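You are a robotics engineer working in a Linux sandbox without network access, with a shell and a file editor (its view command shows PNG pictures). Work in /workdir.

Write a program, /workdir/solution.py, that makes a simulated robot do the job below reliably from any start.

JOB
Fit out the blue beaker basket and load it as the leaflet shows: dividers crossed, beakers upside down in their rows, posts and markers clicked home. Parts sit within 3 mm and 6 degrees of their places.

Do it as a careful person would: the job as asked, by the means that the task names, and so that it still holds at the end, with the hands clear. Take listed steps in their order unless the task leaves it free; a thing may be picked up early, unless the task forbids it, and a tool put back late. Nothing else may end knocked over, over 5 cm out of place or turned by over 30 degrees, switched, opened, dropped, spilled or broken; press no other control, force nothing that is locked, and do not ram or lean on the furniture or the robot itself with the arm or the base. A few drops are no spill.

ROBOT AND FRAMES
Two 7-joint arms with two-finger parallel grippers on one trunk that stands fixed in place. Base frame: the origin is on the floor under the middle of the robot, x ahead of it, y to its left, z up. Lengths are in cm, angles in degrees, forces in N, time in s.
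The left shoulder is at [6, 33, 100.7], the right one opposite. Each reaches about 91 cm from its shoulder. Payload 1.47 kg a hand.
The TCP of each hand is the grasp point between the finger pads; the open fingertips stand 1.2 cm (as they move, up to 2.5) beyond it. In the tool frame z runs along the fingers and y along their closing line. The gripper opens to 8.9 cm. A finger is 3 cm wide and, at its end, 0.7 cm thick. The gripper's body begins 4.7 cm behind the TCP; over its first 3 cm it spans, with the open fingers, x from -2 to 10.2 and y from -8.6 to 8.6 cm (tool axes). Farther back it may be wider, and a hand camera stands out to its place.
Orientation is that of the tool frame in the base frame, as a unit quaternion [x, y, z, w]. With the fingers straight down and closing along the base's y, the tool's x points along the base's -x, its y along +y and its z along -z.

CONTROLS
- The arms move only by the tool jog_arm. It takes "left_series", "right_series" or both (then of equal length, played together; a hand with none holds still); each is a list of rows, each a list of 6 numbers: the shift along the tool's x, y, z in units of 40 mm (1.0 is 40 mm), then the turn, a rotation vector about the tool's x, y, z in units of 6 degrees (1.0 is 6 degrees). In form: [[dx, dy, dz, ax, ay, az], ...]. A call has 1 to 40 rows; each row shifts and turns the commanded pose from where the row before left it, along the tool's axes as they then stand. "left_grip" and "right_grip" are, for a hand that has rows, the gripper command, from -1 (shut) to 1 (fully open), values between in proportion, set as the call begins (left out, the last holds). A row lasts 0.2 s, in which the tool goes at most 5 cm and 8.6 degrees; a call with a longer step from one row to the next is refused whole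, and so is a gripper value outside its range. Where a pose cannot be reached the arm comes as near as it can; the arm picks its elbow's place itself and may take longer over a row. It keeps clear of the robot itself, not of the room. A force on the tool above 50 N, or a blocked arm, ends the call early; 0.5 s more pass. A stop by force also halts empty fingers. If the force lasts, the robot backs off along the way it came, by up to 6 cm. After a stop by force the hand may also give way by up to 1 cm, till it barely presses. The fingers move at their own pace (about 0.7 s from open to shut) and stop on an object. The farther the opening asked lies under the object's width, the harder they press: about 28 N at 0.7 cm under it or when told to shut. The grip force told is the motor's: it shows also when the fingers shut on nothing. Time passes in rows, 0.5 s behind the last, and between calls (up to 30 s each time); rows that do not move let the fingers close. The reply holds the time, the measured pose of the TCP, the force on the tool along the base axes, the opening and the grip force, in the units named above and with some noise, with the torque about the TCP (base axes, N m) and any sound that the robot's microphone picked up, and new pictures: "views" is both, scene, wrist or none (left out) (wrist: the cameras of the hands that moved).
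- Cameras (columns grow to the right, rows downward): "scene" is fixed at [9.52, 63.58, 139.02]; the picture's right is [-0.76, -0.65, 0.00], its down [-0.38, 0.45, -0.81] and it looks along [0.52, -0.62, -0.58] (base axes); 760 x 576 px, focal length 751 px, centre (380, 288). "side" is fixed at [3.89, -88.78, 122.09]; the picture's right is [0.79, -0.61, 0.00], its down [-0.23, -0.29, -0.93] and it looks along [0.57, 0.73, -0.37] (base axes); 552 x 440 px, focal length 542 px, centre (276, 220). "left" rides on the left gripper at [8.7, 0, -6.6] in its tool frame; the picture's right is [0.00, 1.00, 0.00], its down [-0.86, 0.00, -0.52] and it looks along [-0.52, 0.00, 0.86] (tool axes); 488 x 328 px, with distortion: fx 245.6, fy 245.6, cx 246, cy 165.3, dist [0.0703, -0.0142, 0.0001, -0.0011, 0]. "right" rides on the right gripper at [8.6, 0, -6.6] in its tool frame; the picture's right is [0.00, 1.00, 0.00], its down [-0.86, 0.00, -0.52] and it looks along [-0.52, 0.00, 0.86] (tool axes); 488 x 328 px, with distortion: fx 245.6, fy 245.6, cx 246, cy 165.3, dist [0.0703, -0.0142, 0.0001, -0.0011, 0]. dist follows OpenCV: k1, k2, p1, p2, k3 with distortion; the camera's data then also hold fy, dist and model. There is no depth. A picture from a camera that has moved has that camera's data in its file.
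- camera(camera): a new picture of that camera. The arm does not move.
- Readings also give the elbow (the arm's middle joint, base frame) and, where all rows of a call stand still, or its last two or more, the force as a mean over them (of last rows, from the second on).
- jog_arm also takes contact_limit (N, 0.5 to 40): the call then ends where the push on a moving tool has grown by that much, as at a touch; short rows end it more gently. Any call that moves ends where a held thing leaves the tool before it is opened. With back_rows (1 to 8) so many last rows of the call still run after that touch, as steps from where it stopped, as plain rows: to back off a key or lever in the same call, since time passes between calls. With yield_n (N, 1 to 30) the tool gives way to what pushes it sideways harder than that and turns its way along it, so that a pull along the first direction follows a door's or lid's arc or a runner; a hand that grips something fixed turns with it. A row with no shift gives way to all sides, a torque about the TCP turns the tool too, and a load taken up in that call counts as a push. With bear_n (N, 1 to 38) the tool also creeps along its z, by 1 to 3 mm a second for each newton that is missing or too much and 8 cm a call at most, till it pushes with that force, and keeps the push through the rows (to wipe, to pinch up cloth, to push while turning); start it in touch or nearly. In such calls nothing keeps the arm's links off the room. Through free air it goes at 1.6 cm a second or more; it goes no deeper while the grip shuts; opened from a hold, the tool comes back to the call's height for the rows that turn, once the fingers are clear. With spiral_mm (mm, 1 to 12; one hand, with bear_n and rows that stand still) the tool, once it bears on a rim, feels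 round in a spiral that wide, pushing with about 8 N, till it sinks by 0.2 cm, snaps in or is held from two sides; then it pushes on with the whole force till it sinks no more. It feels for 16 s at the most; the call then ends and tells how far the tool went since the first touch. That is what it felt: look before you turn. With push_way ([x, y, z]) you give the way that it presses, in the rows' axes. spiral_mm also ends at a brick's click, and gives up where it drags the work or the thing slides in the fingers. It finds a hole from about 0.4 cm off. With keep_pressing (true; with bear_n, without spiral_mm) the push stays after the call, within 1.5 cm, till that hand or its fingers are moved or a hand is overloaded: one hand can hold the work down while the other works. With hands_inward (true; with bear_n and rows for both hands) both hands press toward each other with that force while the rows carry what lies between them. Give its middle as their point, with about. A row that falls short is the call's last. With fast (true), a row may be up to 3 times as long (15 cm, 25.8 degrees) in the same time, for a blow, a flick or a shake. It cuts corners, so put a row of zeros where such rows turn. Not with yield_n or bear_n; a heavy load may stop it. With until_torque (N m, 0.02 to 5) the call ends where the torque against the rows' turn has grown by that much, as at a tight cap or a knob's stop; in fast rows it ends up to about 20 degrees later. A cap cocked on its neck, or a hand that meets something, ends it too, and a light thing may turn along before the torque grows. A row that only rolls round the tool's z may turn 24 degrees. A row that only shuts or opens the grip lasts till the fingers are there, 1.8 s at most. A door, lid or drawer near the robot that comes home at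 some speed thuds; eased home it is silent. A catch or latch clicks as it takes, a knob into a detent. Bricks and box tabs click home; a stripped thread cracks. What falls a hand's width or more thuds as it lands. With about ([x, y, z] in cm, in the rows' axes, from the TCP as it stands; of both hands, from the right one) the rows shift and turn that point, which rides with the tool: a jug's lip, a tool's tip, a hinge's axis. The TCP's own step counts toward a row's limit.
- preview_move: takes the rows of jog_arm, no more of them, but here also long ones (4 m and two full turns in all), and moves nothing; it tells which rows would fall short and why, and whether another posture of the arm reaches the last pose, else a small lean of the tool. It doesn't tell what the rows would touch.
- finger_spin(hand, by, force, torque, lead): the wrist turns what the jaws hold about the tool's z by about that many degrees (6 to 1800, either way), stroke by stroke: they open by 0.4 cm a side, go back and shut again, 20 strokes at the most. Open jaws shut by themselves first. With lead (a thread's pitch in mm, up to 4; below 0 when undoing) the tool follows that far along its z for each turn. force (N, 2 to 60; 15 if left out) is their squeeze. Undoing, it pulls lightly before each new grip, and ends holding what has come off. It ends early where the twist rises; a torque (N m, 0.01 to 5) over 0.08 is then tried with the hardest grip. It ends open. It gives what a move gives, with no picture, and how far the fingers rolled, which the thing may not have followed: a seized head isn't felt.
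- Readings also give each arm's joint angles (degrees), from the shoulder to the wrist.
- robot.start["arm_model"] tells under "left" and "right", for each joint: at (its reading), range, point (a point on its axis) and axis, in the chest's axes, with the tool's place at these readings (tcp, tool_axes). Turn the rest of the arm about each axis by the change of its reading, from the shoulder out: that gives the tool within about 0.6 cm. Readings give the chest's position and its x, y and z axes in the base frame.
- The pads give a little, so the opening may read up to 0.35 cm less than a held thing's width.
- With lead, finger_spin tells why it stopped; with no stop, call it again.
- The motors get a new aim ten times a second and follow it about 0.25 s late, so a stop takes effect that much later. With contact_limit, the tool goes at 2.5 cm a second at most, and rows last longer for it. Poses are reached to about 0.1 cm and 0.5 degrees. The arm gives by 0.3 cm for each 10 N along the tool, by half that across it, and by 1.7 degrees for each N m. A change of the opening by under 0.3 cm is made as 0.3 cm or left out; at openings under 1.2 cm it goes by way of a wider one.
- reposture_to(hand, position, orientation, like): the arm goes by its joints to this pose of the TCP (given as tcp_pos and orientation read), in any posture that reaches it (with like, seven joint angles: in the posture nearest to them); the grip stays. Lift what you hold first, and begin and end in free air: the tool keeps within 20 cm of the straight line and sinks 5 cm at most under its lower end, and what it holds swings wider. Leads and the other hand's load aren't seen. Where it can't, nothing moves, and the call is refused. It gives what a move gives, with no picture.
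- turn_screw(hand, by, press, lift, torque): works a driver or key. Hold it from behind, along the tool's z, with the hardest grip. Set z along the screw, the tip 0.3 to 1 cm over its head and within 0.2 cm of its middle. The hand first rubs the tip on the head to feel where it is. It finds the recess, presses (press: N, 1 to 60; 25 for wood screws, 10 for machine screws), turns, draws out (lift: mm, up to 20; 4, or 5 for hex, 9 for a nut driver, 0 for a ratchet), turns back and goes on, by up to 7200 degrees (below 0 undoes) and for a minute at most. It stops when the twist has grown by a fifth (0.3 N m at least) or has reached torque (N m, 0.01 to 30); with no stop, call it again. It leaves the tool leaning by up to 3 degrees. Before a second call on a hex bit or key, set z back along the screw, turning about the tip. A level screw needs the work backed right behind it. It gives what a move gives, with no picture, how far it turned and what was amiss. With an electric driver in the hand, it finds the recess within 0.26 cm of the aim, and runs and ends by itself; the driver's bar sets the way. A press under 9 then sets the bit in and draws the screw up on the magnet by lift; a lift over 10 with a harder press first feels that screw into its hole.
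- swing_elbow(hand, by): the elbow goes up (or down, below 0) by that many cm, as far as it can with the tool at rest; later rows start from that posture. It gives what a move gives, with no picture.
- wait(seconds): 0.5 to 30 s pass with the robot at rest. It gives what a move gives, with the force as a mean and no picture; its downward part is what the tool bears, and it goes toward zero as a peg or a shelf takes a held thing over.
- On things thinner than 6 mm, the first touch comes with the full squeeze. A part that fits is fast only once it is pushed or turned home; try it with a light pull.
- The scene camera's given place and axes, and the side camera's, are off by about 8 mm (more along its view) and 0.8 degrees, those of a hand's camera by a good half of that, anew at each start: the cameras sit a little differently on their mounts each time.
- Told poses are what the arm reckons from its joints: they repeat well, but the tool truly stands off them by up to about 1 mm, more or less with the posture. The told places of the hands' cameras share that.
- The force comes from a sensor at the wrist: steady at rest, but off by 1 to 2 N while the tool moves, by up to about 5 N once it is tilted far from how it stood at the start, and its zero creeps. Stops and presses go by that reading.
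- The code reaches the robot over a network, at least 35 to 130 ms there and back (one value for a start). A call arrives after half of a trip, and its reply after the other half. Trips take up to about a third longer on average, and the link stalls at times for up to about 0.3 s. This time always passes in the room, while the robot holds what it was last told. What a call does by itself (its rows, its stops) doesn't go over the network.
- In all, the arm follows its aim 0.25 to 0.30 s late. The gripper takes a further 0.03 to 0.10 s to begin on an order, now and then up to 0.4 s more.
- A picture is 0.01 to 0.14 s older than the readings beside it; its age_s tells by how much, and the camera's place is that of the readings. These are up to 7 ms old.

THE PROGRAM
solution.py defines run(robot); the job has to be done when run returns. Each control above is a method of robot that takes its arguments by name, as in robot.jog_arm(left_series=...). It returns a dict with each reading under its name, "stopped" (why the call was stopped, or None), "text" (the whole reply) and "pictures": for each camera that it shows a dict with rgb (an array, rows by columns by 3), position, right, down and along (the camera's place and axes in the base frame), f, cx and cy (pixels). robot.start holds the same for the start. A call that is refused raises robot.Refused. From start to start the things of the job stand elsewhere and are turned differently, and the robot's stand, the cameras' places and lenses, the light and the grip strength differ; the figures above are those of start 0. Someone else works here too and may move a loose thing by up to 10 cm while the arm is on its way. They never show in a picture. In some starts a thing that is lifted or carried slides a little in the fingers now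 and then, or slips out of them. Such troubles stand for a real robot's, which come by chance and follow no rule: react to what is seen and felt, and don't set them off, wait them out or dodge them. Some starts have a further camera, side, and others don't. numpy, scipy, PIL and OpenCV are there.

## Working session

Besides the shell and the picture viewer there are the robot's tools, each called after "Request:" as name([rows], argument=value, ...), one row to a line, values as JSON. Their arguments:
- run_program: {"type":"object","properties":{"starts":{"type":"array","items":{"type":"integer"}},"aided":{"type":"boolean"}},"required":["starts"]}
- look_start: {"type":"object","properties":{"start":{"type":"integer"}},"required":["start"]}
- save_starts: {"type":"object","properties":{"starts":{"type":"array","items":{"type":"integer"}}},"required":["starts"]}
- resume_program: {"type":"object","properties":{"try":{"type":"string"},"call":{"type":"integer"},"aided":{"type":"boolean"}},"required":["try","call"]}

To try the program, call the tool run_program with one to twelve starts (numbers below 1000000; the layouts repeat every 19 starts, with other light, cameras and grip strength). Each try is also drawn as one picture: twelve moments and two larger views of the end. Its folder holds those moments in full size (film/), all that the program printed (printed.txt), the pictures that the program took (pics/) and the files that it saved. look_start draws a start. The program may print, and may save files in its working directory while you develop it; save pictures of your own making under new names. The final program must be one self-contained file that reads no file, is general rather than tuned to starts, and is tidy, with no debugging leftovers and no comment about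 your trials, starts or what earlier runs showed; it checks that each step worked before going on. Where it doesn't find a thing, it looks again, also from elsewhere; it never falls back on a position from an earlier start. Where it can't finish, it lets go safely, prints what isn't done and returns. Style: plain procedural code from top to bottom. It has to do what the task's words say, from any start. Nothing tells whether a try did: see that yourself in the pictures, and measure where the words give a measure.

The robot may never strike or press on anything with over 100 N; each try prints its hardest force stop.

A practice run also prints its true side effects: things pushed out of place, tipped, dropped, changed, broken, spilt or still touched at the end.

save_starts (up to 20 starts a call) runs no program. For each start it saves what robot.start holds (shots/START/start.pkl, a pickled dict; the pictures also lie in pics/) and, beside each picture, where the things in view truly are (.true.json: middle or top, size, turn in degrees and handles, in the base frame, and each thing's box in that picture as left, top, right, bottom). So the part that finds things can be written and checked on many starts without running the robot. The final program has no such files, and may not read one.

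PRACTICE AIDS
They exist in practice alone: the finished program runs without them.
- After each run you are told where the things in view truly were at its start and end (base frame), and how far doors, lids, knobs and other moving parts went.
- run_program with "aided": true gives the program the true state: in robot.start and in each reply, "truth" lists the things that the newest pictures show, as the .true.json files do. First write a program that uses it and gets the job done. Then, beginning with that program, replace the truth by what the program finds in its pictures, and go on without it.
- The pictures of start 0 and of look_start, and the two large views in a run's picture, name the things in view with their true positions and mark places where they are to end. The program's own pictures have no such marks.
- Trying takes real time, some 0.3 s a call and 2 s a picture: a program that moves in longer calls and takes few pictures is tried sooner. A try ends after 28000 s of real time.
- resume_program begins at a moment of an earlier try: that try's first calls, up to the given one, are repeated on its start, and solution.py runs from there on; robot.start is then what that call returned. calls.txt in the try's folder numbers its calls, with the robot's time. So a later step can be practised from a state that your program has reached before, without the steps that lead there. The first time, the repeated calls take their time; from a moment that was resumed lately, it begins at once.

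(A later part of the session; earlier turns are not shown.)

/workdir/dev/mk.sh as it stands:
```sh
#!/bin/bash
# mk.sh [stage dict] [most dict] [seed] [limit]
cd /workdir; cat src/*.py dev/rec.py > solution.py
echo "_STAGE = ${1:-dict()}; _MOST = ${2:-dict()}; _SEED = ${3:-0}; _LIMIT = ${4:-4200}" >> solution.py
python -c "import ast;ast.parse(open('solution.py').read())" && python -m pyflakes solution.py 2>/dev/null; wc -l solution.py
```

```bash
cd /workdir; cat src/e_plan.py
```

```text
# ---------------------------------------------------------------- planning grips

# How high above its place a part is held for a last look, and how far off the hand stops before it takes one.
HOVER = {"divider": 6.8, "beaker": 6.8, "post": 4.0, "marker": 4.0}
APPROACH = 6.5
# For round parts: how far from an end the fingers cross the axis, how far their tips reach beyond it, and how far
# they may stand to one side of it. The first of each is the best.
ROUND_GRIPS = {"beaker": ((1.8, 0.9), (0.9,), ()),
               "post": ((2.8, 1.2), (1.1, 0.5, 0.0), (-0.5, 0.5)),
               "marker": ((0.8, 0.45), (0.7, 0.35, 0.0), (-0.35, 0.35, -0.7, 0.7))}


def places():
    """What goes where in the basket's frame, in the leaflet's order."""
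    wanted = [("white divider", shift(x, 0, FLOOR) @ turn("z", 90)) for x in (GROOVE, -GROOVE)]
    wanted += [("yellow divider", shift(0, y, FLOOR)) for y in (-GROOVE, GROOVE)]
    wanted += [(kind, shift(x, y, FLOOR)) for kind, x in zip(BEAKERS, (CELL, 0, -CELL)) for y in (-CELL, 0, CELL)]
    wanted += [("post", shift(x, y, POST_FOOT)) for x in (SOCKET, -SOCKET) for y in (-SOCKET, SOCKET)]
    wanted += [(kind, shift(STUD_X, y, TAB_TOP)) for kind, y in zip(MARKERS, (-STUD_Y, STUD_Y))]
    return [{"kind": kind, "pose": pose, "thing": None, "tries": 0} for kind, pose in wanted]


def round_holds(kind):
    """Ways to take a round part across its axis: the pose of the point between the fingertips, a cost,
    and whether the part can be put into the basket so."""
    depths, beyonds, asides = ROUND_GRIPS[family(kind)]
    top = HEIGHT[kind]
    heights = {top - depths[0]: 0, top - depths[1]: 0.9, top / 2: 0.3, depths[0]: 0.4, depths[1]: 1.0}
    for pitch, height, (rank, beyond) in itertools.product(range(-180, 180, 5), heights, enumerate(beyonds)):
        placing = abs(pitch) <= 60 and height >= top / 2
        if placing and (rank == 0 or abs(pitch) >= 30) or pitch % 15 == 0:
            for aside in (0,) + (asides if abs(pitch) <= 45 and rank == 0 and height > top / 2 else ()):
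                tips = shift(aside, 0, height) @ pointing(0, pitch) @ shift(z=beyond)
                yield tips, heights[height] + 0.5 * rank + 0.7 * abs(aside), placing


def divider_holds(kind):
    """Ways to take a divider, told as for a round part: by its faces over any edge, or by its two long edges."""
    top = HEIGHT[kind]
    edges = [(shift(x, 0, top), abs(x) / 3, abs(x) <= 2) for x in (0, -2, 2, -6.5, 6.5, -9.5, 9.5)]
    edges += [(upside_down(kind) @ shift(x, 0, top), 0.3 + abs(x) / 8, False) for x in (0, -3.5, 3.5, -7, 7, -10, 10)]
    edges += [(shift(12.03 * way, 0, top / 2) @ turn("y", 90 * way), 1.5, False) for way in (-1, 1)]
    for (edge, cost, placing), (depth, shallow) in itertools.product(edges, ((3.0, 0), (1.2, 0.9), (0.2, 2.0))):
        for pitch in range(-45, 46, 5 if placing else 15):
            yield edge @ shift(z=-depth) @ pointing(0, pitch) @ shift(z=1.1), cost + shallow, placing and depth > 1
    for x, side, pitch, beyond in itertools.product((0, -3.5, 3.5, -7, 7, -10, 10), (-90, 90), range(-40, 41, 20), (1.3, 0.45)):
        yield shift(x, 0, top / 2) @ turn("x", side) @ pointing(0, pitch) @ shift(z=beyond), 1.5 - beyond / 2, False


@functools.cache
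def grips(kind):
    """All the ways to take a part. Each has the tool's pose in the part's frame, and the fingers' widths."""
    found = []
    for tips, cost, placing in (divider_holds if kind in DIVIDERS else round_holds)(kind):
        local = apply(inverse(tips), part_skin(kind))
        between = local[(np.abs(local[:, 0]) < 1.4) & (local[:, 2] < 0)]
        width = round(2 * np.abs(between[:, 1]).max(), 1)
        pose = tips @ shift(z=-fingertips(width))
        if between[:, 2].min() > -6.0 and clearances([pose], PALM_SKIN, [new_thing(kind, np.eye(4))])[0] > 0.6:
            found.append({"pose": pose, "width": width, "open": round(max(width + 1.3, 2.2), 1), "cost": cost, "placing": placing})
    return found


@functools.cache
def twists(kind, step=10):
    """The turns about its own axis that leave a part as it was."""
    return np.array([turn("z", angle) for angle in range(0, 360, 180 if kind in DIVIDERS else step)])


def backed(tools, by):
    """Tool poses drawn back from what they grip: as nearly straight up as open fingers can slide along it."""
    tools = np.array(tools)
    closing = tools[..., :3, 1]
    way = (0, 0, 1) - closing * closing[..., 2:] - 2 * np.abs(closing[..., 2:]) * tools[..., :3, 2]
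    tools[..., :3, 3] += by * unit(way)
    return tools


def tilt_cost(tools):
    tilt = apart(tools[..., :3, 2], np.array((0, 0, -1)))
    return np.where(tilt < 62, 0.5 * (tilt / 28) ** 2, np.inf)


def stances(job, hand, thing, poses, grip, things, tight=False):
    """The ways for a hand to come to a grip on a part that has one of some poses, and to go again. If it is `tight`,
    the fingertips may touch what it lies on. Gives the part's pose turned to suit each, its cost, and the wrist's roll."""
    poses = (np.asarray(poses)[:, None] @ twists(thing["kind"])).reshape(-1, 4, 4)
    tools = poses @ grip["pose"]
    lever = poses[:, :3, :3] @ (middle(thing) - apply(grip["pose"], (0, 0, fingertips(grip["width"]) - 1)))
    costs = (tilt_cost(tools) + 0.15 * np.linalg.norm(lever[:, :2], axis=1)
             + np.maximum(arm_cost(job, hand, tools), arm_cost(job, hand, backed(tools, APPROACH))))
    for failed in job["failed"]:
        costs += 4 * ((np.linalg.norm(tools[:, :3, 3] - failed[:3, 3], axis=1) < 1.5) & (np.abs(tools[:, :3, 1] @ failed[:3, 1]) > 0.9))
    points, room = hand_skin(grip["open"]), np.full(len(tools), 9.0)
    first, least = (0.4, 0.08) if tight else (0, 0.25)
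    for some, back, rise in [(points[::9], first, 0)] + [(points, back, 0) for back in (first, 1.5, 3.5, APPROACH)] + [(points, APPROACH, 3)]:
        left = np.isfinite(costs) & (room > least)
        if left.any():
            room[left] = np.minimum(room[left], clearances(raised(backed(tools[left], back), rise), some, things, 1.3))
    costs = costs + np.where(room > least, np.maximum(1.3 - room, 0) ** 2, np.inf)
    usable = np.isfinite(costs)
    return poses[usable], costs[usable], arm_strain(job, hand, tools)[3][usable]


def least_tilt_cost(kind, poses, grip):
    return tilt_cost(np.asarray(poses)[:, None] @ twists(kind) @ grip["pose"]).min()


def ways_to_take(job, hand, thing, grip, things):
    """The stances for taking a part as it lies; they are kept until the next step of the work."""
    key = hand, id(grip), thing["pose"].tobytes(), len(things)
    if key not in job["stances"]:
        job["stances"][key] = stances(job, hand, thing, [thing["pose"]], grip, without(things, thing), "views" in thing)
    return job["stances"][key]


def plan_move(job, choices, goals, things, hands=HANDS, placing=True):
    """The best way for one hand to take one of some parts and set it down at one of some poses, or None."""
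    best, kind = {"cost": np.inf}, choices[0]["kind"]
    at_goal = things if len(choices) > 1 else without(things, choices[0])
    bounds = [(grip["cost"] + least_tilt_cost(kind, [thing["pose"] for thing in choices], grip), least_tilt_cost(kind, goals, grip), grip)
              for grip in grips(kind) if grip["placing"] or not placing]
    for (to_take, to_put, grip), hand in itertools.product(sorted(bounds, key=lambda bound: bound[0] + bound[1]), hands):
        if to_take + to_put + 0.5 >= best["cost"]:
            break
        if len(choices) == 1 and not len(ways_to_take(job, hand, choices[0], grip, things)[0]):
            continue
        ends, end_costs, end_rolls = stances(job, hand, choices[0], goals, grip, at_goal, not placing)
        for thing in choices if len(ends) and to_take + end_costs.min() < best["cost"] else ():
            starts, start_costs, rolls = ways_to_take(job, hand, thing, grip, things)
            costs = (grip["cost"] + (start_costs + np.abs(rolls - present_roll(job, hand)) / 900)[:, None] + end_costs
                     + np.abs(rolls[:, None] - end_rolls) / 400 + np.linalg.norm(ends[:, :3, 3] - position(thing), axis=1) / 100)
            if costs.size and costs.min() < best["cost"]:
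                first, last = np.unravel_index(costs.argmin(), costs.shape)
                best = {"cost": costs.min(), "hand": hand, "thing": thing, "grip": grip, "start": starts[first], "end": ends[last]}
    return best if np.isfinite(best["cost"]) else None


def picks(job, thing, things):
    """All the ways to pick a part up, the best first."""
    found = []
    for grip, hand in itertools.product(grips(thing["kind"]), HANDS):
        if np.isfinite(least_tilt_cost(thing["kind"], [thing["pose"]], grip)):
            starts, costs, _ = ways_to_take(job, hand, thing, grip, things)
            if len(costs):
                found.append({"cost": grip["cost"] + costs.min(), "hand": hand, "thing": thing, "grip": grip,
                              "start": starts[costs.argmin()]})
    return sorted(found, key=lambda pick: pick["cost"])


def finishing_grips(job, hand, thing, goal):
    """The best grips with which a hand can put a part into its place, each with the whole cost of that."""
    found = []
    for grip in grips(thing["kind"]):
        if grip["placing"] and least_tilt_cost(thing["kind"], [goal], grip) < 1.4:
            costs = stances(job, hand, thing, [goal], grip, without(job["things"], thing))[1]
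            if len(costs):
                found.append((grip["cost"] + costs.min(), grip))
    return sorted(found, key=lambda pair: pair[0])[:40]


def second_grips(kind, held, width, offers):
    """Of some grips and their costs, those that the other hand can take on a part while the first holds it with the
    tool's pose `held` in the part's frame. Gives each with its pose turned to suit, the best first."""
    giver, found = [hand_at(held, width)], []
    for cost, grip in offers:
        tools = twists(kind, 30) @ grip["pose"]
        angles = apart(tools[:, :3, 2], held[:3, 2])
        room = np.where(np.abs(angles - 90) < 26, 9.0, 0)
        for step, ahead, away in ((9, 0, 0), (1, 0, 0), (1, 2, 0), (1, 4.5, 0), (1, 0, 2), (1, 0, 4.5)):
            left = room > 0.6
            if left.any():
                moved = shift(*(away * held[:3, 2])) @ tools[left] @ shift(z=-ahead)
                room[left] = np.minimum(room[left], clearances(moved, hand_skin(grip["open"])[::step], giver))
        costs = cost + 2 * np.maximum(1.6 - room, 0) ** 2 + ((angles - 85) / 25) ** 2
        found += [(costs[k], {**grip, "pose": tools[k]}) for k in np.flatnonzero(room > 0.6)]
    return sorted(found, key=lambda pair: pair[0])


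def meetings(job, thing, tools):
    """Poses low over the table at which both hands can hold a part, given their poses in its frame; the best first."""
    left, right = (tools[hand][:3, 2] for hand in HANDS)
    up, side = -unit(left + right), unit(right - left)
    frame = shift(*(tools["left"][:3, 3] + tools["right"][:3, 3]) / 2)
    frame[:3, :3] = np.c_[np.cross(side, up), side, up]
    choices = np.array(list(itertools.product((9, 15, 21), (-24, -12, 0, 12, 24), (7, 10, 13, 16, 19, 23), (-30, 0, 30), (0, -15))))
    poses = np.array([shift(job["table"]["pose"][0, 3] + x, y, job["level"] + z) @ turn("z", yaw) @ turn("y", pitch)
                      for x, y, z, yaw, pitch in choices]) @ inverse(frame)
    costs = choices[:, 2] / 6 + np.abs(choices[:, 3]) / 60 + np.abs(choices[:, 4]) / 30 + np.abs(choices[:, 0] - 15) / 12
    for hand in HANDS:
        costs += tilt_cost(poses @ tools[hand]) / 3
        costs += np.maximum(*(arm_cost(job, hand, poses @ tools[hand] @ shift(z=-back)) for back in (0, APPROACH)))
    points = np.concatenate([apply(tools[hand], hand_skin(6.0)[::3]) for hand in HANDS] + [part_skin(thing["kind"])[::3]])
    for k in np.argsort(costs)[:np.isfinite(costs).sum()]:
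        if clearances([poses[k]], points, without(job["things"], thing))[0] > 2.2:
            yield poses[k]


def plan_pass(job, hand, thing, held, width, finishing, twice):
    """A grip for the other hand on a part that this one holds, with which it can put the part into its place or,
    with `twice`, hand it back for that. Gives the cost and the grip, or None."""
    kind = thing["kind"]
    offers = [(grip["cost"], grip) for grip in grips(kind) if grip["cost"] < 1.3][::3] if twice else finishing[other(hand)]
    for cost, grip in second_grips(kind, held, width, offers)[:12]:
        if next(meetings(job, thing, {hand: held, other(hand): grip["pose"]}), None) is not None:
            if not twice or plan_pass(job, other(hand), thing, grip["pose"], grip["open"], finishing, False):
                return cost, grip
    return None


def plan_relay(job, thing, goal):
    """A way to pick a part up from which it can be passed from hand to hand and then put into its place, or None."""
    ways, best = picks(job, thing, job["things"]), {"cost": np.inf}
    finishing = {hand: finishing_grips(job, hand, thing, goal) for hand in HANDS if ways}
    for twice, count in ((False, 30), (True, 5)):
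        for way in [way for way in ways if finishing[way["hand"] if twice else other(way["hand"])]][:count]:
            if way["cost"] + 5 * twice < best["cost"]:
                passed = plan_pass(job, way["hand"], thing, way["grip"]["pose"], way["grip"]["open"], finishing, twice)
                if passed and way["cost"] + passed[0] + 5 * twice < best["cost"]:
                    best = {**way, "cost": way["cost"] + passed[0] + 5 * twice, "finishing": finishing}
    return best if np.isfinite(best["cost"]) else None


def spots(job, thing):
    """Some free level places on the tray and the table for a part to stand on, the most open ones first."""
    poses = on_table(job, 2.5, 0)
    inset = apply(inverse(job["table"]["pose"]), poses[:, :3, 3])
    poses = poses[(inset[:, 0] > 4) & (np.abs(inset[:, 1] + TABLE_LENGTH / 2) < TABLE_LENGTH / 2 - 7)]
    for tray in [thing for thing in job["things"] if thing["kind"] == "tray"]:
        poses = np.r_[poses, [tray["pose"] @ shift(x, y) for x in (-9, 0, 9) for y in (-8.2, 0, 8.2)]]
    others, radius = without(job["things"], thing), max(thing["shape"][0]["high"][0] + 0.4, 2.5)
    column = skin([revolved([(radius, 0.2), (radius + 1, 4), (radius + 1, 10)], sides=12)], 1.5)
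    poses = poses[clearances(poses, column, others) > 0.1]
    openness = np.minimum(gaps(poses[:, :3, 3] + (0, 0, 5), without(others, job["table"]), 12), 12)
    to_edge = np.minimum(apply(inverse(job["table"]["pose"]), poses[:, :3, 3])[:, 0], 10)
    return peaks(poses, 20 + openness + to_edge - np.linalg.norm(poses[:, :3, 3] - position(thing), axis=1) / 8, 7, 10)


def plan_aside(job, thing, goal=None, later=None):
    """A way to stand a beaker or a marker on a free spot. If there is a goal, it has to be able to go there from that
    spot, among the things as they are or as they will be `later`."""
    free = spots(job, thing) if thing["kind"] in BEAKERS + MARKERS else []
    for _ in range(3):
        plan = plan_move(job, [thing], free, job["things"], placing=False) if free else None
        if not plan or goal is None:
            return plan
        if plan_move(job, [new_thing(thing["kind"], plan["end"])], [goal], without(later or job["things"], thing)):
            return plan
        free = [spot for spot in free if np.linalg.norm(spot[:3, 3] - plan["end"][:3, 3]) > 9]
    return None


def plan_laying(job, thing):
    """A way to lay a round part on its side on an open spot, with its top toward the robot."""
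    radius = thing["shape"][0]["high"][0]
    goals = [shift(*spot[:3, 3]) @ shift(z=radius) @ turn("z", yaw) @ turn("y", 90) @ shift(*-middle(thing))
             for spot in spots(job, thing)[:3] for yaw in (150, 180, 210)]
    return plan_move(job, [thing], goals, job["things"], placing=False) if goals and thing["kind"] not in DIVIDERS else None
```

```bash
cd /workdir; cat src/f_look.py
```

```text
# ---------------------------------------------------------------- looking about

# Views of a hand's camera: the point that it faces, told from the basket's middle, its distance, yaw and pitch.
BASKET_VIEWS = {"right": ((0, 0, 36, -25, -10), (0, 0, 28, -15, 15), (0, 0, 33, -130, -5)),
                "left": ((0, 0, 36, 0, -10), (0, 0, 28, 10, 15), (0, 0, 33, 110, -5))}
TABLE_VIEWS = {"left": ((-2, 28, 40, 95, -10), (-8, 24, 40, 25, -10), (8, 24, 36, 25, 0)),
               "right": ((-4, -33, 36, -100, -5), (-5, -34, 36, -35, 0))}
OVERVIEWS = {"right": ((0, 0, 38, -25, -10), (0, 0, 36, -130, -5)), "left": ((0, 0, 38, 10, -10), (0, 0, 36, 110, -5))}


def look_about(job, views, swing=0, above=TALLEST):
    """Take pictures from some views, keeping above anything unknown that may stand on the table."""
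    pictures = []
    blanket = new_thing("blanket", shift(z=job["level"]), [box((0, 150), (-150, 150), (-9, above))])
    job["things"].append(blanket)
    for hand in views:
        park(job, other(hand))
        for x, y, distance, yaw, pitch in views[hand]:
            if go_and_face(job, hand, job["centre"] + (x, y, 0), distance, yaw + swing, pitch):
                pictures.append(snap(job, hand))
    job["things"] = without(job["things"], blanket)
    return pictures


def look_around(job, point, distance, swing=0, above=TALLEST):
    """Take pictures of a point on the table from several sides."""
    x, y = point[:2] - job["centre"][:2]
    near, far = HANDS if point[1] > 0 else HANDS[::-1]
    side = 1 if near == "left" else -1
    views = {far: [(x, y, distance, -30 * side, 0)] if abs(point[1]) < 25 else [],
             near: [(x, y, distance, yaw * side, pitch) for yaw, pitch in ((-70, 0), (25, -15), (115, 0))]}
    return look_about(job, views, swing, above)


def measure_basket(job, pictures, guess):
    """Calibrate the hand cameras on the basket. Gives its pose, or None if the pictures don't agree on one."""
    balance_colours(job, guess, pictures)
    for picture in pictures:
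        develop(job, picture)
    for hand in HANDS:
        own = [picture for picture in pictures if picture["camera"] == hand]
        if len(own) < 2:
            return None
        seat_camera(job, hand, own)
    sightings = []
    for picture in pictures:
        develop(job, picture)
        basket = new_thing("basket", guess)
        match = fit(basket, [picture], [], (1, 1, 1, 1, 1, 2), (6, 4, 3, 2, 2)) if sightings else 0
        pose, match = (basket["pose"], match) if match > 0.75 else basket_in(picture, guess)
        if match > 0.7:
            sightings.append((picture, pose))
            guess = pose
    if len(sightings) < 5:
        return None
    pose, mismatch = calibrate(job, sightings)
    for picture in pictures:
        develop(job, picture)
    return pose if mismatch < 8 else None


def survey(job):
    """Find the basket, the scenery and the parts. Tells whether the basket was found."""
    pictures = [new_picture(job, camera, shot) for camera, shot in job["robot"].start["pictures"].items()]
    for attempt in range(4):
        guess = rough_basket(pictures)
        job["centre"], job["level"] = guess[:3, 3], guess[2, 3]
        table = shift(*job["centre"]) @ shift(-24, 44, 0)
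        job["things"] = [new_thing("wall", table), new_thing("leaflet", table @ shift(25, -57, 0))]
        if attempt == 0:
            unwind(job, "left", 50)
            unwind(job, "right", 300)
        pictures = look_about(job, BASKET_VIEWS, 15 * attempt)
        pose = measure_basket(job, pictures, guess)
        if pose is not None:
            job["basket"] = new_thing("basket", pose)
            job["centre"], job["level"] = pose[:3, 3].copy(), pose[2, 3]
            pictures += look_about(job, TABLE_VIEWS)
            job["things"] = [job["basket"]] + find_scenery(job["basket"], pictures)
            job["table"] = job["things"][1]
            for kind in PARTS:
                search_upright(job, kind, pictures, missing(job, kind), 0.3)
            groups = [[thing for thing in loose(job) if family(thing["kind"]) == name] for name in STANDS]
            job["things"] += [stand_under(group) for group in groups if len(group) > 1]
            return True
        pictures = pictures[-2:] + [snap(job, "scene")]
    return False


def loose(job, kind=None):
    """The known parts that aren't in their places yet."""
    fitted = [place["thing"] for place in job["places"]]
    return [thing for thing in without(job["things"], *fitted) if thing["kind"] in PARTS and kind in (None, thing["kind"])]


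def missing(job, kind):
    """How many parts of a kind have not been found."""
    return sum(place["kind"] == kind for place in job["places"]) - sum(thing["kind"] == kind for thing in job["things"])


def forget(job, thing):
    job["things"] = without(job["things"], thing)
    job["last seen"][thing["kind"]] = position(thing)
    for place in job["places"]:
        if place["thing"] is thing:
            place["thing"] = None


def goal_of(job, place):
    return job["basket"]["pose"] @ place["pose"]


def misplacement(job, thing, place):
    """How far a part's middle is from its place, and by how much it is turned out of it."""
    goal = goal_of(job, place)
    angles = [apart(goal[:3, 2], thing["pose"][:3, 2])]
    if thing["kind"] in DIVIDERS:
        angles.append(90 - abs(90 - apart(goal[:3, 0], thing["pose"][:3, 0])))
    return np.linalg.norm(position(thing) - apply(goal, middle(thing))), max(angles)


def set_basket(job, pose):
    """The basket has a new pose, and so has all that is in it."""
    move = pose @ inverse(job["basket"]["pose"])
    for thing in [job["basket"]] + [place["thing"] for place in job["places"] if place["thing"] is not None]:
        thing["pose"] = move @ thing["pose"]


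def follow_basket(job, pictures):
    """Bring the basket's pose up to date from some pictures. Tells whether they show it about where it was."""
    others = without(job["things"], job["basket"])
    basket = dict(job["basket"])
    match = fit(basket, pictures, others, (0.5, 0.5, 0, 0, 0, 1), (6, 4, 2, 2))
    rim = quality(new_thing("basket", basket["pose"], basket["shape"][GRID_BARS:]), pictures, others)
    if match + rim < 0.8 or rim < 0.4:
        return False
    set_basket(job, basket["pose"])
    return True


def find_basket_again(job, pictures):
    """Look for the basket within a hand's length of where it was. Tells whether it was found."""
    if not follow_basket(job, pictures):
        pose = best_pose(BASKET_BLOCK, around(job["basket"]["pose"], 14, 1.0, range(-40, 41, 5)), pictures, [], 0.9)
        model = new_thing("basket", pose)
        poses = around(pose, 2.5, 0.25, range(-4, 5, 2))
        tries = [new_thing("basket", pose) for pose in peaks(poses, evidence(model, poses, pictures, [], 0.2), 0.9, 6)]
        marks = [fit(basket, pictures, [], (1, 1, 0, 0, 0, 2), (4, 3, 2, 2)) for basket in tries]
        if marks:
            set_basket(job, tries[np.argmax(marks)]["pose"])
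    return follow_basket(job, pictures)


def check_known(job, pictures):
    """Measure anew the parts that a knock can move, and forget those that are no longer where they were."""
    movable = loose(job) + [place["thing"] for place in job["places"] if place["thing"] and place["kind"] in BEAKERS]
    for thing in movable:
        others, trial = without(job["things"], thing), dict(thing)
        if sum(len(outline(thing, picture, others)[0]) > 12 for picture in pictures) > 1:
            spread = (0.4, 0.4, 0.03, 0, 0, 1.0) if "views" not in thing else (0.3, 0.3, 0.2, 2, 2, 2)
            if fit(trial, pictures, others, spread, (6, 4, 2, 2)) * body_likeness(trial, pictures, others) < 0.3:
                forget(job, thing)
            else:
                thing["pose"] = trial["pose"]


def check_beakers(job):
    """A beaker fills a place if it stands well within the limits there."""
    for place in job["places"]:
        if place["kind"] in BEAKERS:
            limit = 0.2 if place["tries"] < 3 else 0.28
            place["thing"] = next((thing for thing in job["things"] if thing["kind"] == place["kind"]
                                   and np.all(np.less(misplacement(job, thing, place), (limit, 4)))), None)


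def find_fallen(job, kind, pictures, radius):
    """Search some pictures for a part that has fallen, and make sure of it from close by. Tells whether it was found."""
    tried = []
    for mark, thing in search_fallen(job, kind, pictures, job["last seen"].get(kind, job["centre"]), radius):
        spot = position(thing)
        if mark > 0.15 and len(tried) < 2 and all(np.linalg.norm(spot - earlier) > 6 for earlier in tried):
            tried.append(spot)
            top = apply(thing["pose"], part_skin(kind))[:, 2].max() - job["level"]
            views = look_around(job, spot, (30 if kind in DIVIDERS else 23) + spot[2] - job["level"], 45, top + 1)
            views += [picture for picture in pictures if len(outline(thing, picture, job["things"])[0]) > 12][:3]
            for mark, found in search_fallen(job, kind, views, spot, HEIGHT[kind] + (10 if kind in DIVIDERS else 2))[:1]:
                if mark > 0.3:
                    right_way_up(found, views, job["things"])
                    job["things"].append({**found, "views": views})
                    return True
    return False


def look_again(job, near, swing=0):
    """Things aren't where they were: look for them near a point, and then all over the table."""
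    pictures = look_around(job, near, 36, swing, 16)
    for radius in (22, 200):
        if radius > 100:
            pictures += look_about(job, OVERVIEWS, swing, 16) + look_about(job, TABLE_VIEWS, swing, 16)
        if radius > 100 or np.linalg.norm(near[:2] - job["centre"][:2]) < 16:
            find_basket_again(job, pictures)
        check_known(job, pictures)
        for kind in PARTS:
            if missing(job, kind):
                search_upright(job, kind, pictures, missing(job, kind), 0.55)
        for kind in sorted(PARTS, key=lambda kind: np.linalg.norm(job["last seen"].get(kind, 0) - near)):
            while missing(job, kind) and find_fallen(job, kind, pictures, radius):
                pass
        if not any(missing(job, kind) for kind in PARTS):
            break
    check_beakers(job)
```

```bash
cd /workdir; cat src/g_work.py
```

```text
# ---------------------------------------------------------------- taking and placing

def holds(job, hand):
    """Whether the fingers are as far apart as the held part is wide."""
    width = job["held"][hand]["grip"]["width"]
    return max(0.15, width - 0.65) < opening(job, hand) < width + 0.9


def close_on(job, hand, thing, grip):
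    """Shut the fingers on a part, which centres itself between them. Tells whether they hold it."""
    miss = as_step(inverse(tool(job, hand)) @ thing["pose"] @ grip["pose"])
    set_fingers(job, hand, 0)
    thing["in hand"], thing["grip"] = nudge(miss * (1, 0, 1, 0, 1, 0)) @ inverse(grip["pose"]), grip
    job["held"][hand] = thing
    return holds(job, hand)


def let_go(job, hand):
    """Open the fingers and draw them back."""
    thing, job["held"][hand] = job["held"][hand], None
    set_fingers(job, hand, thing["grip"]["open"])
    glide(job, hand, [backed(job["aim"][hand], 4.5)], 1.2)


def take(job, plan):
    """Check that a part is where it was seen, grip it and lift it. Tells what went wrong, or None."""
    hand, thing, grip = plan["hand"], plan["thing"], plan["grip"]
    fallen = "views" in thing
    thing["pose"] = thing["came from"] = plan["start"]
    if thing["kind"] in DIVIDERS and hand == "right" and not fallen:
        stand_by(job, "left")
    else:
        park(job, other(hand))
    set_fingers(job, hand, grip["open"])
    job["failed"].append(thing["pose"] @ grip["pose"])
    trouble = travel(job, hand, backed(thing["pose"] @ grip["pose"], APPROACH))
    if trouble:
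        return trouble
    before, picture = position(thing), snap(job, hand)
    spread = (0.3, 0.3, 0.06, 1.0, 1.0, 1.0) if fallen else (0.3, 0.3, 0, 0, 0, 1.0 if thing["kind"] in DIVIDERS else 0)
    match = fit(thing, [picture], job["things"], spread, (8, 5, 3, 2))
    if match < (0.25 if fallen else 0.4) or np.linalg.norm(position(thing) - before) > 0.6:
        return "not where it was seen"
    pose = thing["pose"] @ grip["pose"]
    touched = glide(job, hand, [backed(pose, 4.0), backed(pose, -0.15 if fallen else 0)], 0.4, contact_limit=4)
    if touched and np.linalg.norm(tool(job, hand)[:3, 3] - pose[:3, 3]) > (0.9 if fallen else 0.5):
        glide(job, hand, [backed(pose, APPROACH)], 1.2)
        return "the fingers met something"
    if close_on(job, hand, thing, grip):
        glide(job, hand, [raised(job["aim"][hand], 3.0)], 0.6)
    if not holds(job, hand):
        return "lost"
    job["failed"].pop()
    return None


def stand_by(job, hand):
    """Bring a hand to where its camera sees both the basket and what hangs over it."""
    go_and_face(job, hand, job["basket"]["pose"][:3, 3] + (0, 0, 7), 38, -50 if hand == "left" else 50, 20)


def watch(job, hand):
    """A picture of the other hand's work, with the camera's pose told by the basket in it."""
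    picture = snap(job, hand)
    picture["own"].append(hand_at(tool(job, other(hand)), opening(job, other(hand))))
    basket = dict(job["basket"])
    if fit(basket, [picture], without(job["things"], job["basket"]), (0.2, 0.2, 0.2, 0.2, 0.2, 0.2)) > 0.5:
        picture["pose"] = job["basket"]["pose"] @ inverse(basket["pose"]) @ picture["pose"]
    return picture


def measure_in_hand(job, hand, pictures):
    """Find how a part sits in the fingers, where it may have slid or swung."""
    thing, frame = job["held"][hand], tool(job, hand) @ shift(z=1.2)
    spread = (0.3, 0.03, 0.5, 0.3, 4.0 if "views" in thing else 1.5, 0.3)
    others, tries = without(job["things"], thing), [dict(thing)]
    marks = [fit(tries[0], pictures, others, spread, (10, 6, 3, 2), frame)]
    if marks[0] < 0.5:
        slides = np.arange(-2, 2.1, 0.4)
        steps = [(x, 0, z, 0, angle, 0) for x in slides for z in slides for angle in range(-45, 46, 3)]
        tries.append({**thing, "pose": best_pose(thing, frame @ nudge(steps) @ inverse(frame) @ thing["pose"], pictures, others, 0.3)})
        marks.append(fit(tries[1], pictures, others, spread, (6, 4, 3, 2), frame) - 0.1)
    thing["pose"] = tries[np.argmax(marks)]["pose"]
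    thing["in hand"] = inverse(tool(job, hand)) @ thing["pose"]


def carry(job, hand, pose):
    """Bring the held part to a pose. Tells what went wrong, or None."""
    trouble = travel(job, hand, pose @ inverse(job["held"][hand]["in hand"]))
    return trouble if holds(job, hand) else "lost"


def lead(job, hand, pose, step, limit):
    """Lead the held part straight to a pose, or until it touches. Tells why it stopped short, or None."""
    return glide(job, hand, [pose @ inverse(job["held"][hand]["in hand"])], step, contact_limit=limit)


def height_over(job, hand, goal):
    return job["held"][hand]["pose"][2, 3] - goal[2, 3]


def ease_off(job, hand):
    """Stop pressing down."""
    if np.linalg.norm(force(job, hand)) > 4:
        glide(job, hand, [tool(job, hand)], 0.5)


def seat_beaker(job, hand, goal, attempt):
    """Stand a beaker on the basket's floor; do it over if the arm has come down a little to one side."""
    aim = goal
    for _ in range(3):
        if lead(job, hand, raised(aim, 0.8), 0.5, 4) or not lead(job, hand, raised(aim, -0.7), 0.2, 3):
            break
        miss = position(job["held"][hand])[:2] - goal[:2, 3]
        if np.linalg.norm(miss) < 0.09:
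            break
        aim = shift(*-0.7 * miss) @ aim
    return height_over(job, hand, goal) < 0.6


def seat_divider(job, hand, goal, attempt):
    """A white divider has square corners and little play: one corner goes into its groove first and up to the wall."""
    rim = WALL_TOP - FLOOR
    goal = goal @ shift(0, (0, 0, 0.12, -0.12)[attempt % 4])
    if job["held"][hand]["kind"] == "white divider":
        way = np.sign(goal[1, 0] * (goal[0, 3] - job["basket"]["pose"][0, 3]))
        corner = shift(12.03 * way)
        tilt = corner @ turn("y", 3 * way) @ inverse(corner)
        for rise in (rim + 0.8, rim - 0.7):
            if lead(job, hand, goal @ shift(-0.2 * way, 0, rise) @ tilt, 0.4, 4):
                return False
        lead(job, hand, goal @ shift(0.2 * way, 0, rim - 0.7) @ tilt, 0.1, 4)
        goal = goal @ shift(0.1 * way)
        if lead(job, hand, raised(goal, rim - 0.7), 0.15, 4):
            return False
    if not lead(job, hand, raised(goal, 0.8), 0.3, 7):
        lead(job, hand, raised(goal, -0.5), 0.15, 5)
    return height_over(job, hand, goal) < 0.35


def click_home(job, hand, goal, attempt):
    """Set a post into its socket or a marker onto its stud, feeling for it if need be, and push until it snaps."""
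    job["heard"] = ""
    lead(job, hand, raised(goal, 0.3), 0.25, 10)
    if height_over(job, hand, goal) > 0.95 and attempt > 1:
        jog(job, hand, [[0.0] * 6] * 3, bear_n=10, spiral_mm=4, push_way=(-tool(job, hand)[2, :3]).tolist())
        job["aim"][hand] = tool(job, hand)
    for _ in range(7):
        if "snap" in job["heard"] or not -0.9 < height_over(job, hand, goal) < 0.95 or force(job, hand)[2] > 36:
            break
        glide(job, hand, [raised(job["aim"][hand], -0.45)], 0.15)
    return "snap" in job["heard"]


def press_home(job, hand, thing):
    """Where the grip is too weak for the snap, let go and push on the part's top with the shut fingers."""
    let_go(job, hand)
    set_fingers(job, hand, 0)
    top = shift(*apply(thing["pose"], (0, 0, HEIGHT[thing["kind"]]))) @ pointing(heading(job["aim"][hand]), 0)
    if not glide(job, hand, [raised(top, fingertips(0) + 2.5)], 1.0):
        glide(job, hand, [raised(top, fingertips(0) - 3.0)], 0.2, contact_limit=35)
    glide(job, hand, [raised(job["aim"][hand], 4.0)], 1.2)
    return "snap" in job["heard"]


def put(job, hand, place, twist):
    """Take the held part to its place, turned about its axis by `twist`, and seat it. Tells what went wrong, or None."""
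    thing = job["held"][hand]
    seat = {"divider": seat_divider, "beaker": seat_beaker}.get(family(thing["kind"]), click_home)
    trouble = None
    for attempt in range(6):
        above = raised(goal_of(job, place) @ twist, HOVER[family(thing["kind"])])
        if trouble == "not seated":
            glide(job, hand, [above @ inverse(thing["in hand"])], 0.8)
        trouble = carry(job, hand, above)
        if trouble:
            return trouble
        pictures = [snap(job, hand)]
        if attempt == 4 or not follow_basket(job, pictures):
            if not find_basket_again(job, look_about(job, {other(hand): OVERVIEWS[other(hand)]}, 15 * attempt, 20) + pictures):
                return "basket not found"
            park(job, other(hand))
            if np.linalg.norm(goal_of(job, place)[:2, 3] - above[:2, 3]) > 0.7:
                continue
        if thing["kind"] in DIVIDERS:
            stand_by(job, other(hand))
            pictures.append(watch(job, other(hand)))
        if not holds(job, hand):
            return "lost"
        measure_in_hand(job, hand, pictures)
        goal = goal_of(job, place) @ twist
        seated = seat(job, hand, goal, attempt)
        ease_off(job, hand)
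        if not holds(job, hand):
            return "lost"
        if seated:
            let_go(job, hand)
            return finish(job, hand, thing, place)
        if seat is click_home and height_over(job, hand, goal) < 0.3:
            thing["pose"] = goal
            return finish(job, hand, thing, place) if press_home(job, hand, thing) else "no click"
        trouble = "not seated"
    return trouble or "basket keeps moving"


def finish(job, hand, thing, place):
    """Enter a seated part as being in its place; a beaker only if a picture shows it well within the limits there."""
    thing.pop("views", None)
    if thing["kind"] not in BEAKERS:
        thing["pose"], place["thing"] = goal_of(job, place), thing
        return None
    picture = snap(job, hand)
    follow_basket(job, [picture])
    thing["pose"] = shift(*position(thing)[:2], goal_of(job, place)[2, 3])
    if fit(thing, [picture], job["things"], (0.3, 0.3, 0, 0, 0, 0), (6, 4, 2, 2)) < 0.35:
        return "not standing in its cell"
    check_beakers(job)
    return None


def set_down(job, hand, pose):
    """Lower the held part at a pose until it touches, and let it go. Tells what went wrong, or None."""
    thing = job["held"][hand]
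    trouble = carry(job, hand, raised(pose, 3.0))
    if trouble:
        return trouble
    measure_in_hand(job, hand, [snap(job, hand)])
    lead(job, hand, raised(pose, -1.0), 0.2, 3)
    let_go(job, hand)
    if lean(pose) > 1 or np.linalg.norm(thing["pose"][:3, 3] - pose[:3, 3]) > 0.7:
        return "laid down"
    thing["pose"] = shift(*position(thing)[:2], pose[2, 3])
    thing.pop("views", None)
    return None


def give_up_hold(job, hand):
    """Free a hand after trouble: put what it holds back where it came from, or else down where it is."""
    thing = job["held"][hand]
    if holds(job, hand):
        glide(job, hand, [raised(job["aim"][hand], 3.0)], 0.8)
        carry(job, hand, raised(thing["came from"], 3.0))
    if holds(job, hand):
        drop = apply(thing["pose"], part_skin(thing["kind"]))[:, 2].min() - job["level"]
        lead(job, hand, raised(thing["pose"], -drop - 0.5), 0.3, 3)
    let_go(job, hand)


def hand_over(job, giver, finishing):
    """Pass the held part to the other hand. Tells what went wrong, or None."""
    taker, thing = other(giver), job["held"][giver]
    held = inverse(thing["in hand"])
    passed = next(filter(None, (plan_pass(job, giver, thing, held, thing["grip"]["open"], finishing, twice) for twice in (False, True))), None)
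    if passed is None:
        return "no way to pass it on"
    grip = passed[1]
    set_fingers(job, taker, grip["open"])
    trouble = "no place to meet"
    for pose in itertools.islice(meetings(job, thing, {giver: held, taker: grip["pose"]}), 0, 40, 8):
        park(job, taker)
        trouble = carry(job, giver, pose) or travel(job, taker, pose @ grip["pose"] @ shift(z=-APPROACH - 1))
        if trouble in (None, "lost"):
            break
    if trouble:
        return trouble
    pictures = [snap(job, hand) for hand in HANDS]
    for picture, hand in zip(pictures, HANDS[::-1]):
        picture["own"].append(hand_at(tool(job, hand), opening(job, hand)))
    if not holds(job, giver):
        return "lost"
    measure_in_hand(job, giver, pictures)
    pose = thing["pose"] @ grip["pose"]
    if glide(job, taker, [pose @ shift(z=-5), pose], 0.5, contact_limit=4) or not close_on(job, taker, dict(thing), grip):
        job["held"][taker] = None
        set_fingers(job, taker, grip["open"])
        glide(job, taker, [pose @ shift(z=-APPROACH)], 1.2)
        return "the other hand missed it"
    job["held"][giver] = None
    set_fingers(job, giver, thing["grip"]["open"])
    thing.update(job["held"][taker])
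    job["held"][taker] = thing
    glide(job, giver, [job["aim"][giver] @ shift(z=-APPROACH)], 1.2)
    park(job, giver)
    return None if holds(job, taker) else "lost"


def relay(job, plan, place):
    """Pick a part up, pass it from hand to hand until one can place it, and place it. Tells what went wrong, or None."""
    hand, thing = plan["hand"], plan["thing"]
    trouble = take(job, plan)
    for _ in range(3):
        trouble = trouble or hand_over(job, hand, plan["finishing"])
        if trouble:
            return trouble
        hand, goal = other(hand), goal_of(job, place)
        ends, costs, _ = stances(job, hand, thing, [goal], thing["grip"], without(job["things"], thing))
        if thing["grip"]["placing"] and len(ends):
            return put(job, hand, place, inverse(goal) @ ends[costs.argmin()])
    return "no grip to place it with"


def move(job, plan):
    return take(job, plan) or set_down(job, plan["hand"], plan["end"])


def in_the_way(job, place):
    """The loose parts that take up room in a place or over it."""
    points = apply(goal_of(job, place), part_skin(place["kind"]))
    points = np.concatenate([points + (0, 0, rise) for rise in (0, 3, 6)])
    return [thing for thing in loose(job) if gaps(points, [thing]).min() < 0.3]


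def hemmed_in(job):
    """A way to move a marker aside that the hands could no longer get at once the posts are in, or None."""
    later = without(job["things"], *loose(job, "post"))
    later += [new_thing("post", goal_of(job, place)) for place in job["places"] if place["kind"] == "post"]
    for place in job["places"]:
        for marker in loose(job, place["kind"]) if place["kind"] in MARKERS else ():
            if "views" not in marker and not plan_move(job, [marker], [goal_of(job, place)], later):
                plan = plan_aside(job, marker, goal_of(job, place), later)
                if plan:
                    return plan
    return None


def work_on(job, place):
    """One step toward filling a place. Gives the part that it dealt with, and what went wrong or None."""
    job["stances"] = {}
    blockers, choices, goal = in_the_way(job, place), loose(job, place["kind"]), goal_of(job, place)
    plan = hemmed_in(job) if place["kind"] == "post" and len(choices) == 4 and place["tries"] < 3 else None
    if plan:
        return plan["thing"], move(job, plan)
    for blocker in blockers:
        if blocker["kind"] != place["kind"] or len(blockers) > 1:
            plan = plan_aside(job, blocker) or plan_laying(job, blocker)
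            if plan:
                return blocker, move(job, plan)
    fallen = [thing for thing in choices if "views" in thing]
    choices = [thing for thing in blockers if thing["kind"] == place["kind"]][:1] or fallen[:1] or choices
    if not choices:
        return None, "not found"
    plan = plan_move(job, choices, [goal], job["things"], ("right",)) if place["kind"] in DIVIDERS else None
    plan = plan or plan_move(job, choices, [goal], job["things"])
    if plan and (plan["cost"] < 7 or "views" not in plan["thing"]):
        return plan["thing"], take(job, plan) or put(job, plan["hand"], place, inverse(goal) @ plan["end"])
    return rescue(job, choices[0], place, plan)


def rescue(job, thing, place, direct):
    """One step for a part that no hand can well take straight to its place. Gives the same as work_on."""
    goal = goal_of(job, place)
    plan = plan_aside(job, thing, goal)
    if plan:
        return thing, move(job, plan)
    plan = plan_relay(job, thing, goal) if thing["kind"] not in MARKERS else None
    if plan:
        return thing, relay(job, plan, place)
    if direct:
        return thing, take(job, direct) or put(job, direct["hand"], place, inverse(goal) @ direct["end"])
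    plan = plan_laying(job, thing)
    if plan:
        return thing, move(job, plan)
    return thing, "out of reach"


def recover(job, thing, tries):
    """After trouble with a part: free the hands, and find out how things stand."""
    for hand in HANDS:
        if job["held"][hand] is not None:
            give_up_hold(job, hand)
    if thing is not None:
        forget(job, thing)
    look_again(job, job["centre"] if thing is None else position(thing), 20 * (tries % 3))


def fill_places(job):
    """Work on the first open place, until all are filled or have been tried too often."""
    while True:
        place = next((place for place in job["places"] if place["thing"] is None and place["tries"] < MOST_TRIES), None)
        if place is None:
            return
        place["tries"] += 1
        thing, trouble = work_on(job, place)
        if trouble:
            print(f"{place['kind']}: {trouble}")
            recover(job, thing, place["tries"])


def run(robot):
    job = {"robot": robot, "readings": dict(robot.start), "heard": "", "balance": {}, "things": [], "failed": [],
           "held": dict.fromkeys(HANDS), "places": places(), "last seen": {}, "chance": np.random.default_rng(0)}
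    job["aim"] = {hand: tool(job, hand) for hand in HANDS}
    job["mount"] = {hand: inverse(tool(job, hand)) @ told_pose(robot.start["pictures"][hand]) for hand in HANDS}
    job["shoulder"] = {hand: np.add(robot.start["chest position"], robot.start["arm_model"][hand]["point"][1]) for hand in HANDS}
    if survey(job):
        for _ in range(3):
            fill_places(job)
            pictures = look_about(job, OVERVIEWS)
            follow_basket(job, pictures)
            check_known(job, pictures)
            check_beakers(job)
            if all(place["thing"] is not None or place["tries"] >= MOST_TRIES for place in job["places"]):
                break
    for hand in HANDS:
        park(job, hand)
    undone = [place["kind"] for place in job["places"] if place["thing"] is None]
    print("Not done: " + ", ".join(undone) if undone else "The basket is fitted out and loaded.")
```

```bash
cd /workdir; dev/mk.sh; cat dev/tr.sh; ls runs | tail -12; df -h /workdir | tail -1
```

```text
2031 solution.py
#!/bin/bash
# tr.sh run [from [to]] : compact trace
sed 's/  */ /g; s/\[ /[/g; s/ \]/]/g; s/look_before_placing/lbp/g; s/follow_basket //; s/\b0\.\([0-9]\)/.\1/g' /workdir/runs/$1*/trace.txt | awk -v a=${2:-0} -v b=${3:-99999} '{n=substr($1,2)+0; if(n>=a && n<=b) print}' | cut -c1-200
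006_start16
006_start17
006_start5
006_start6
007_start13
008_start19
008_start20
008_start24
008_start30
008_start35
008_start37
009_start0
/dev/vda        252G  2.2G   80G   3% /
```

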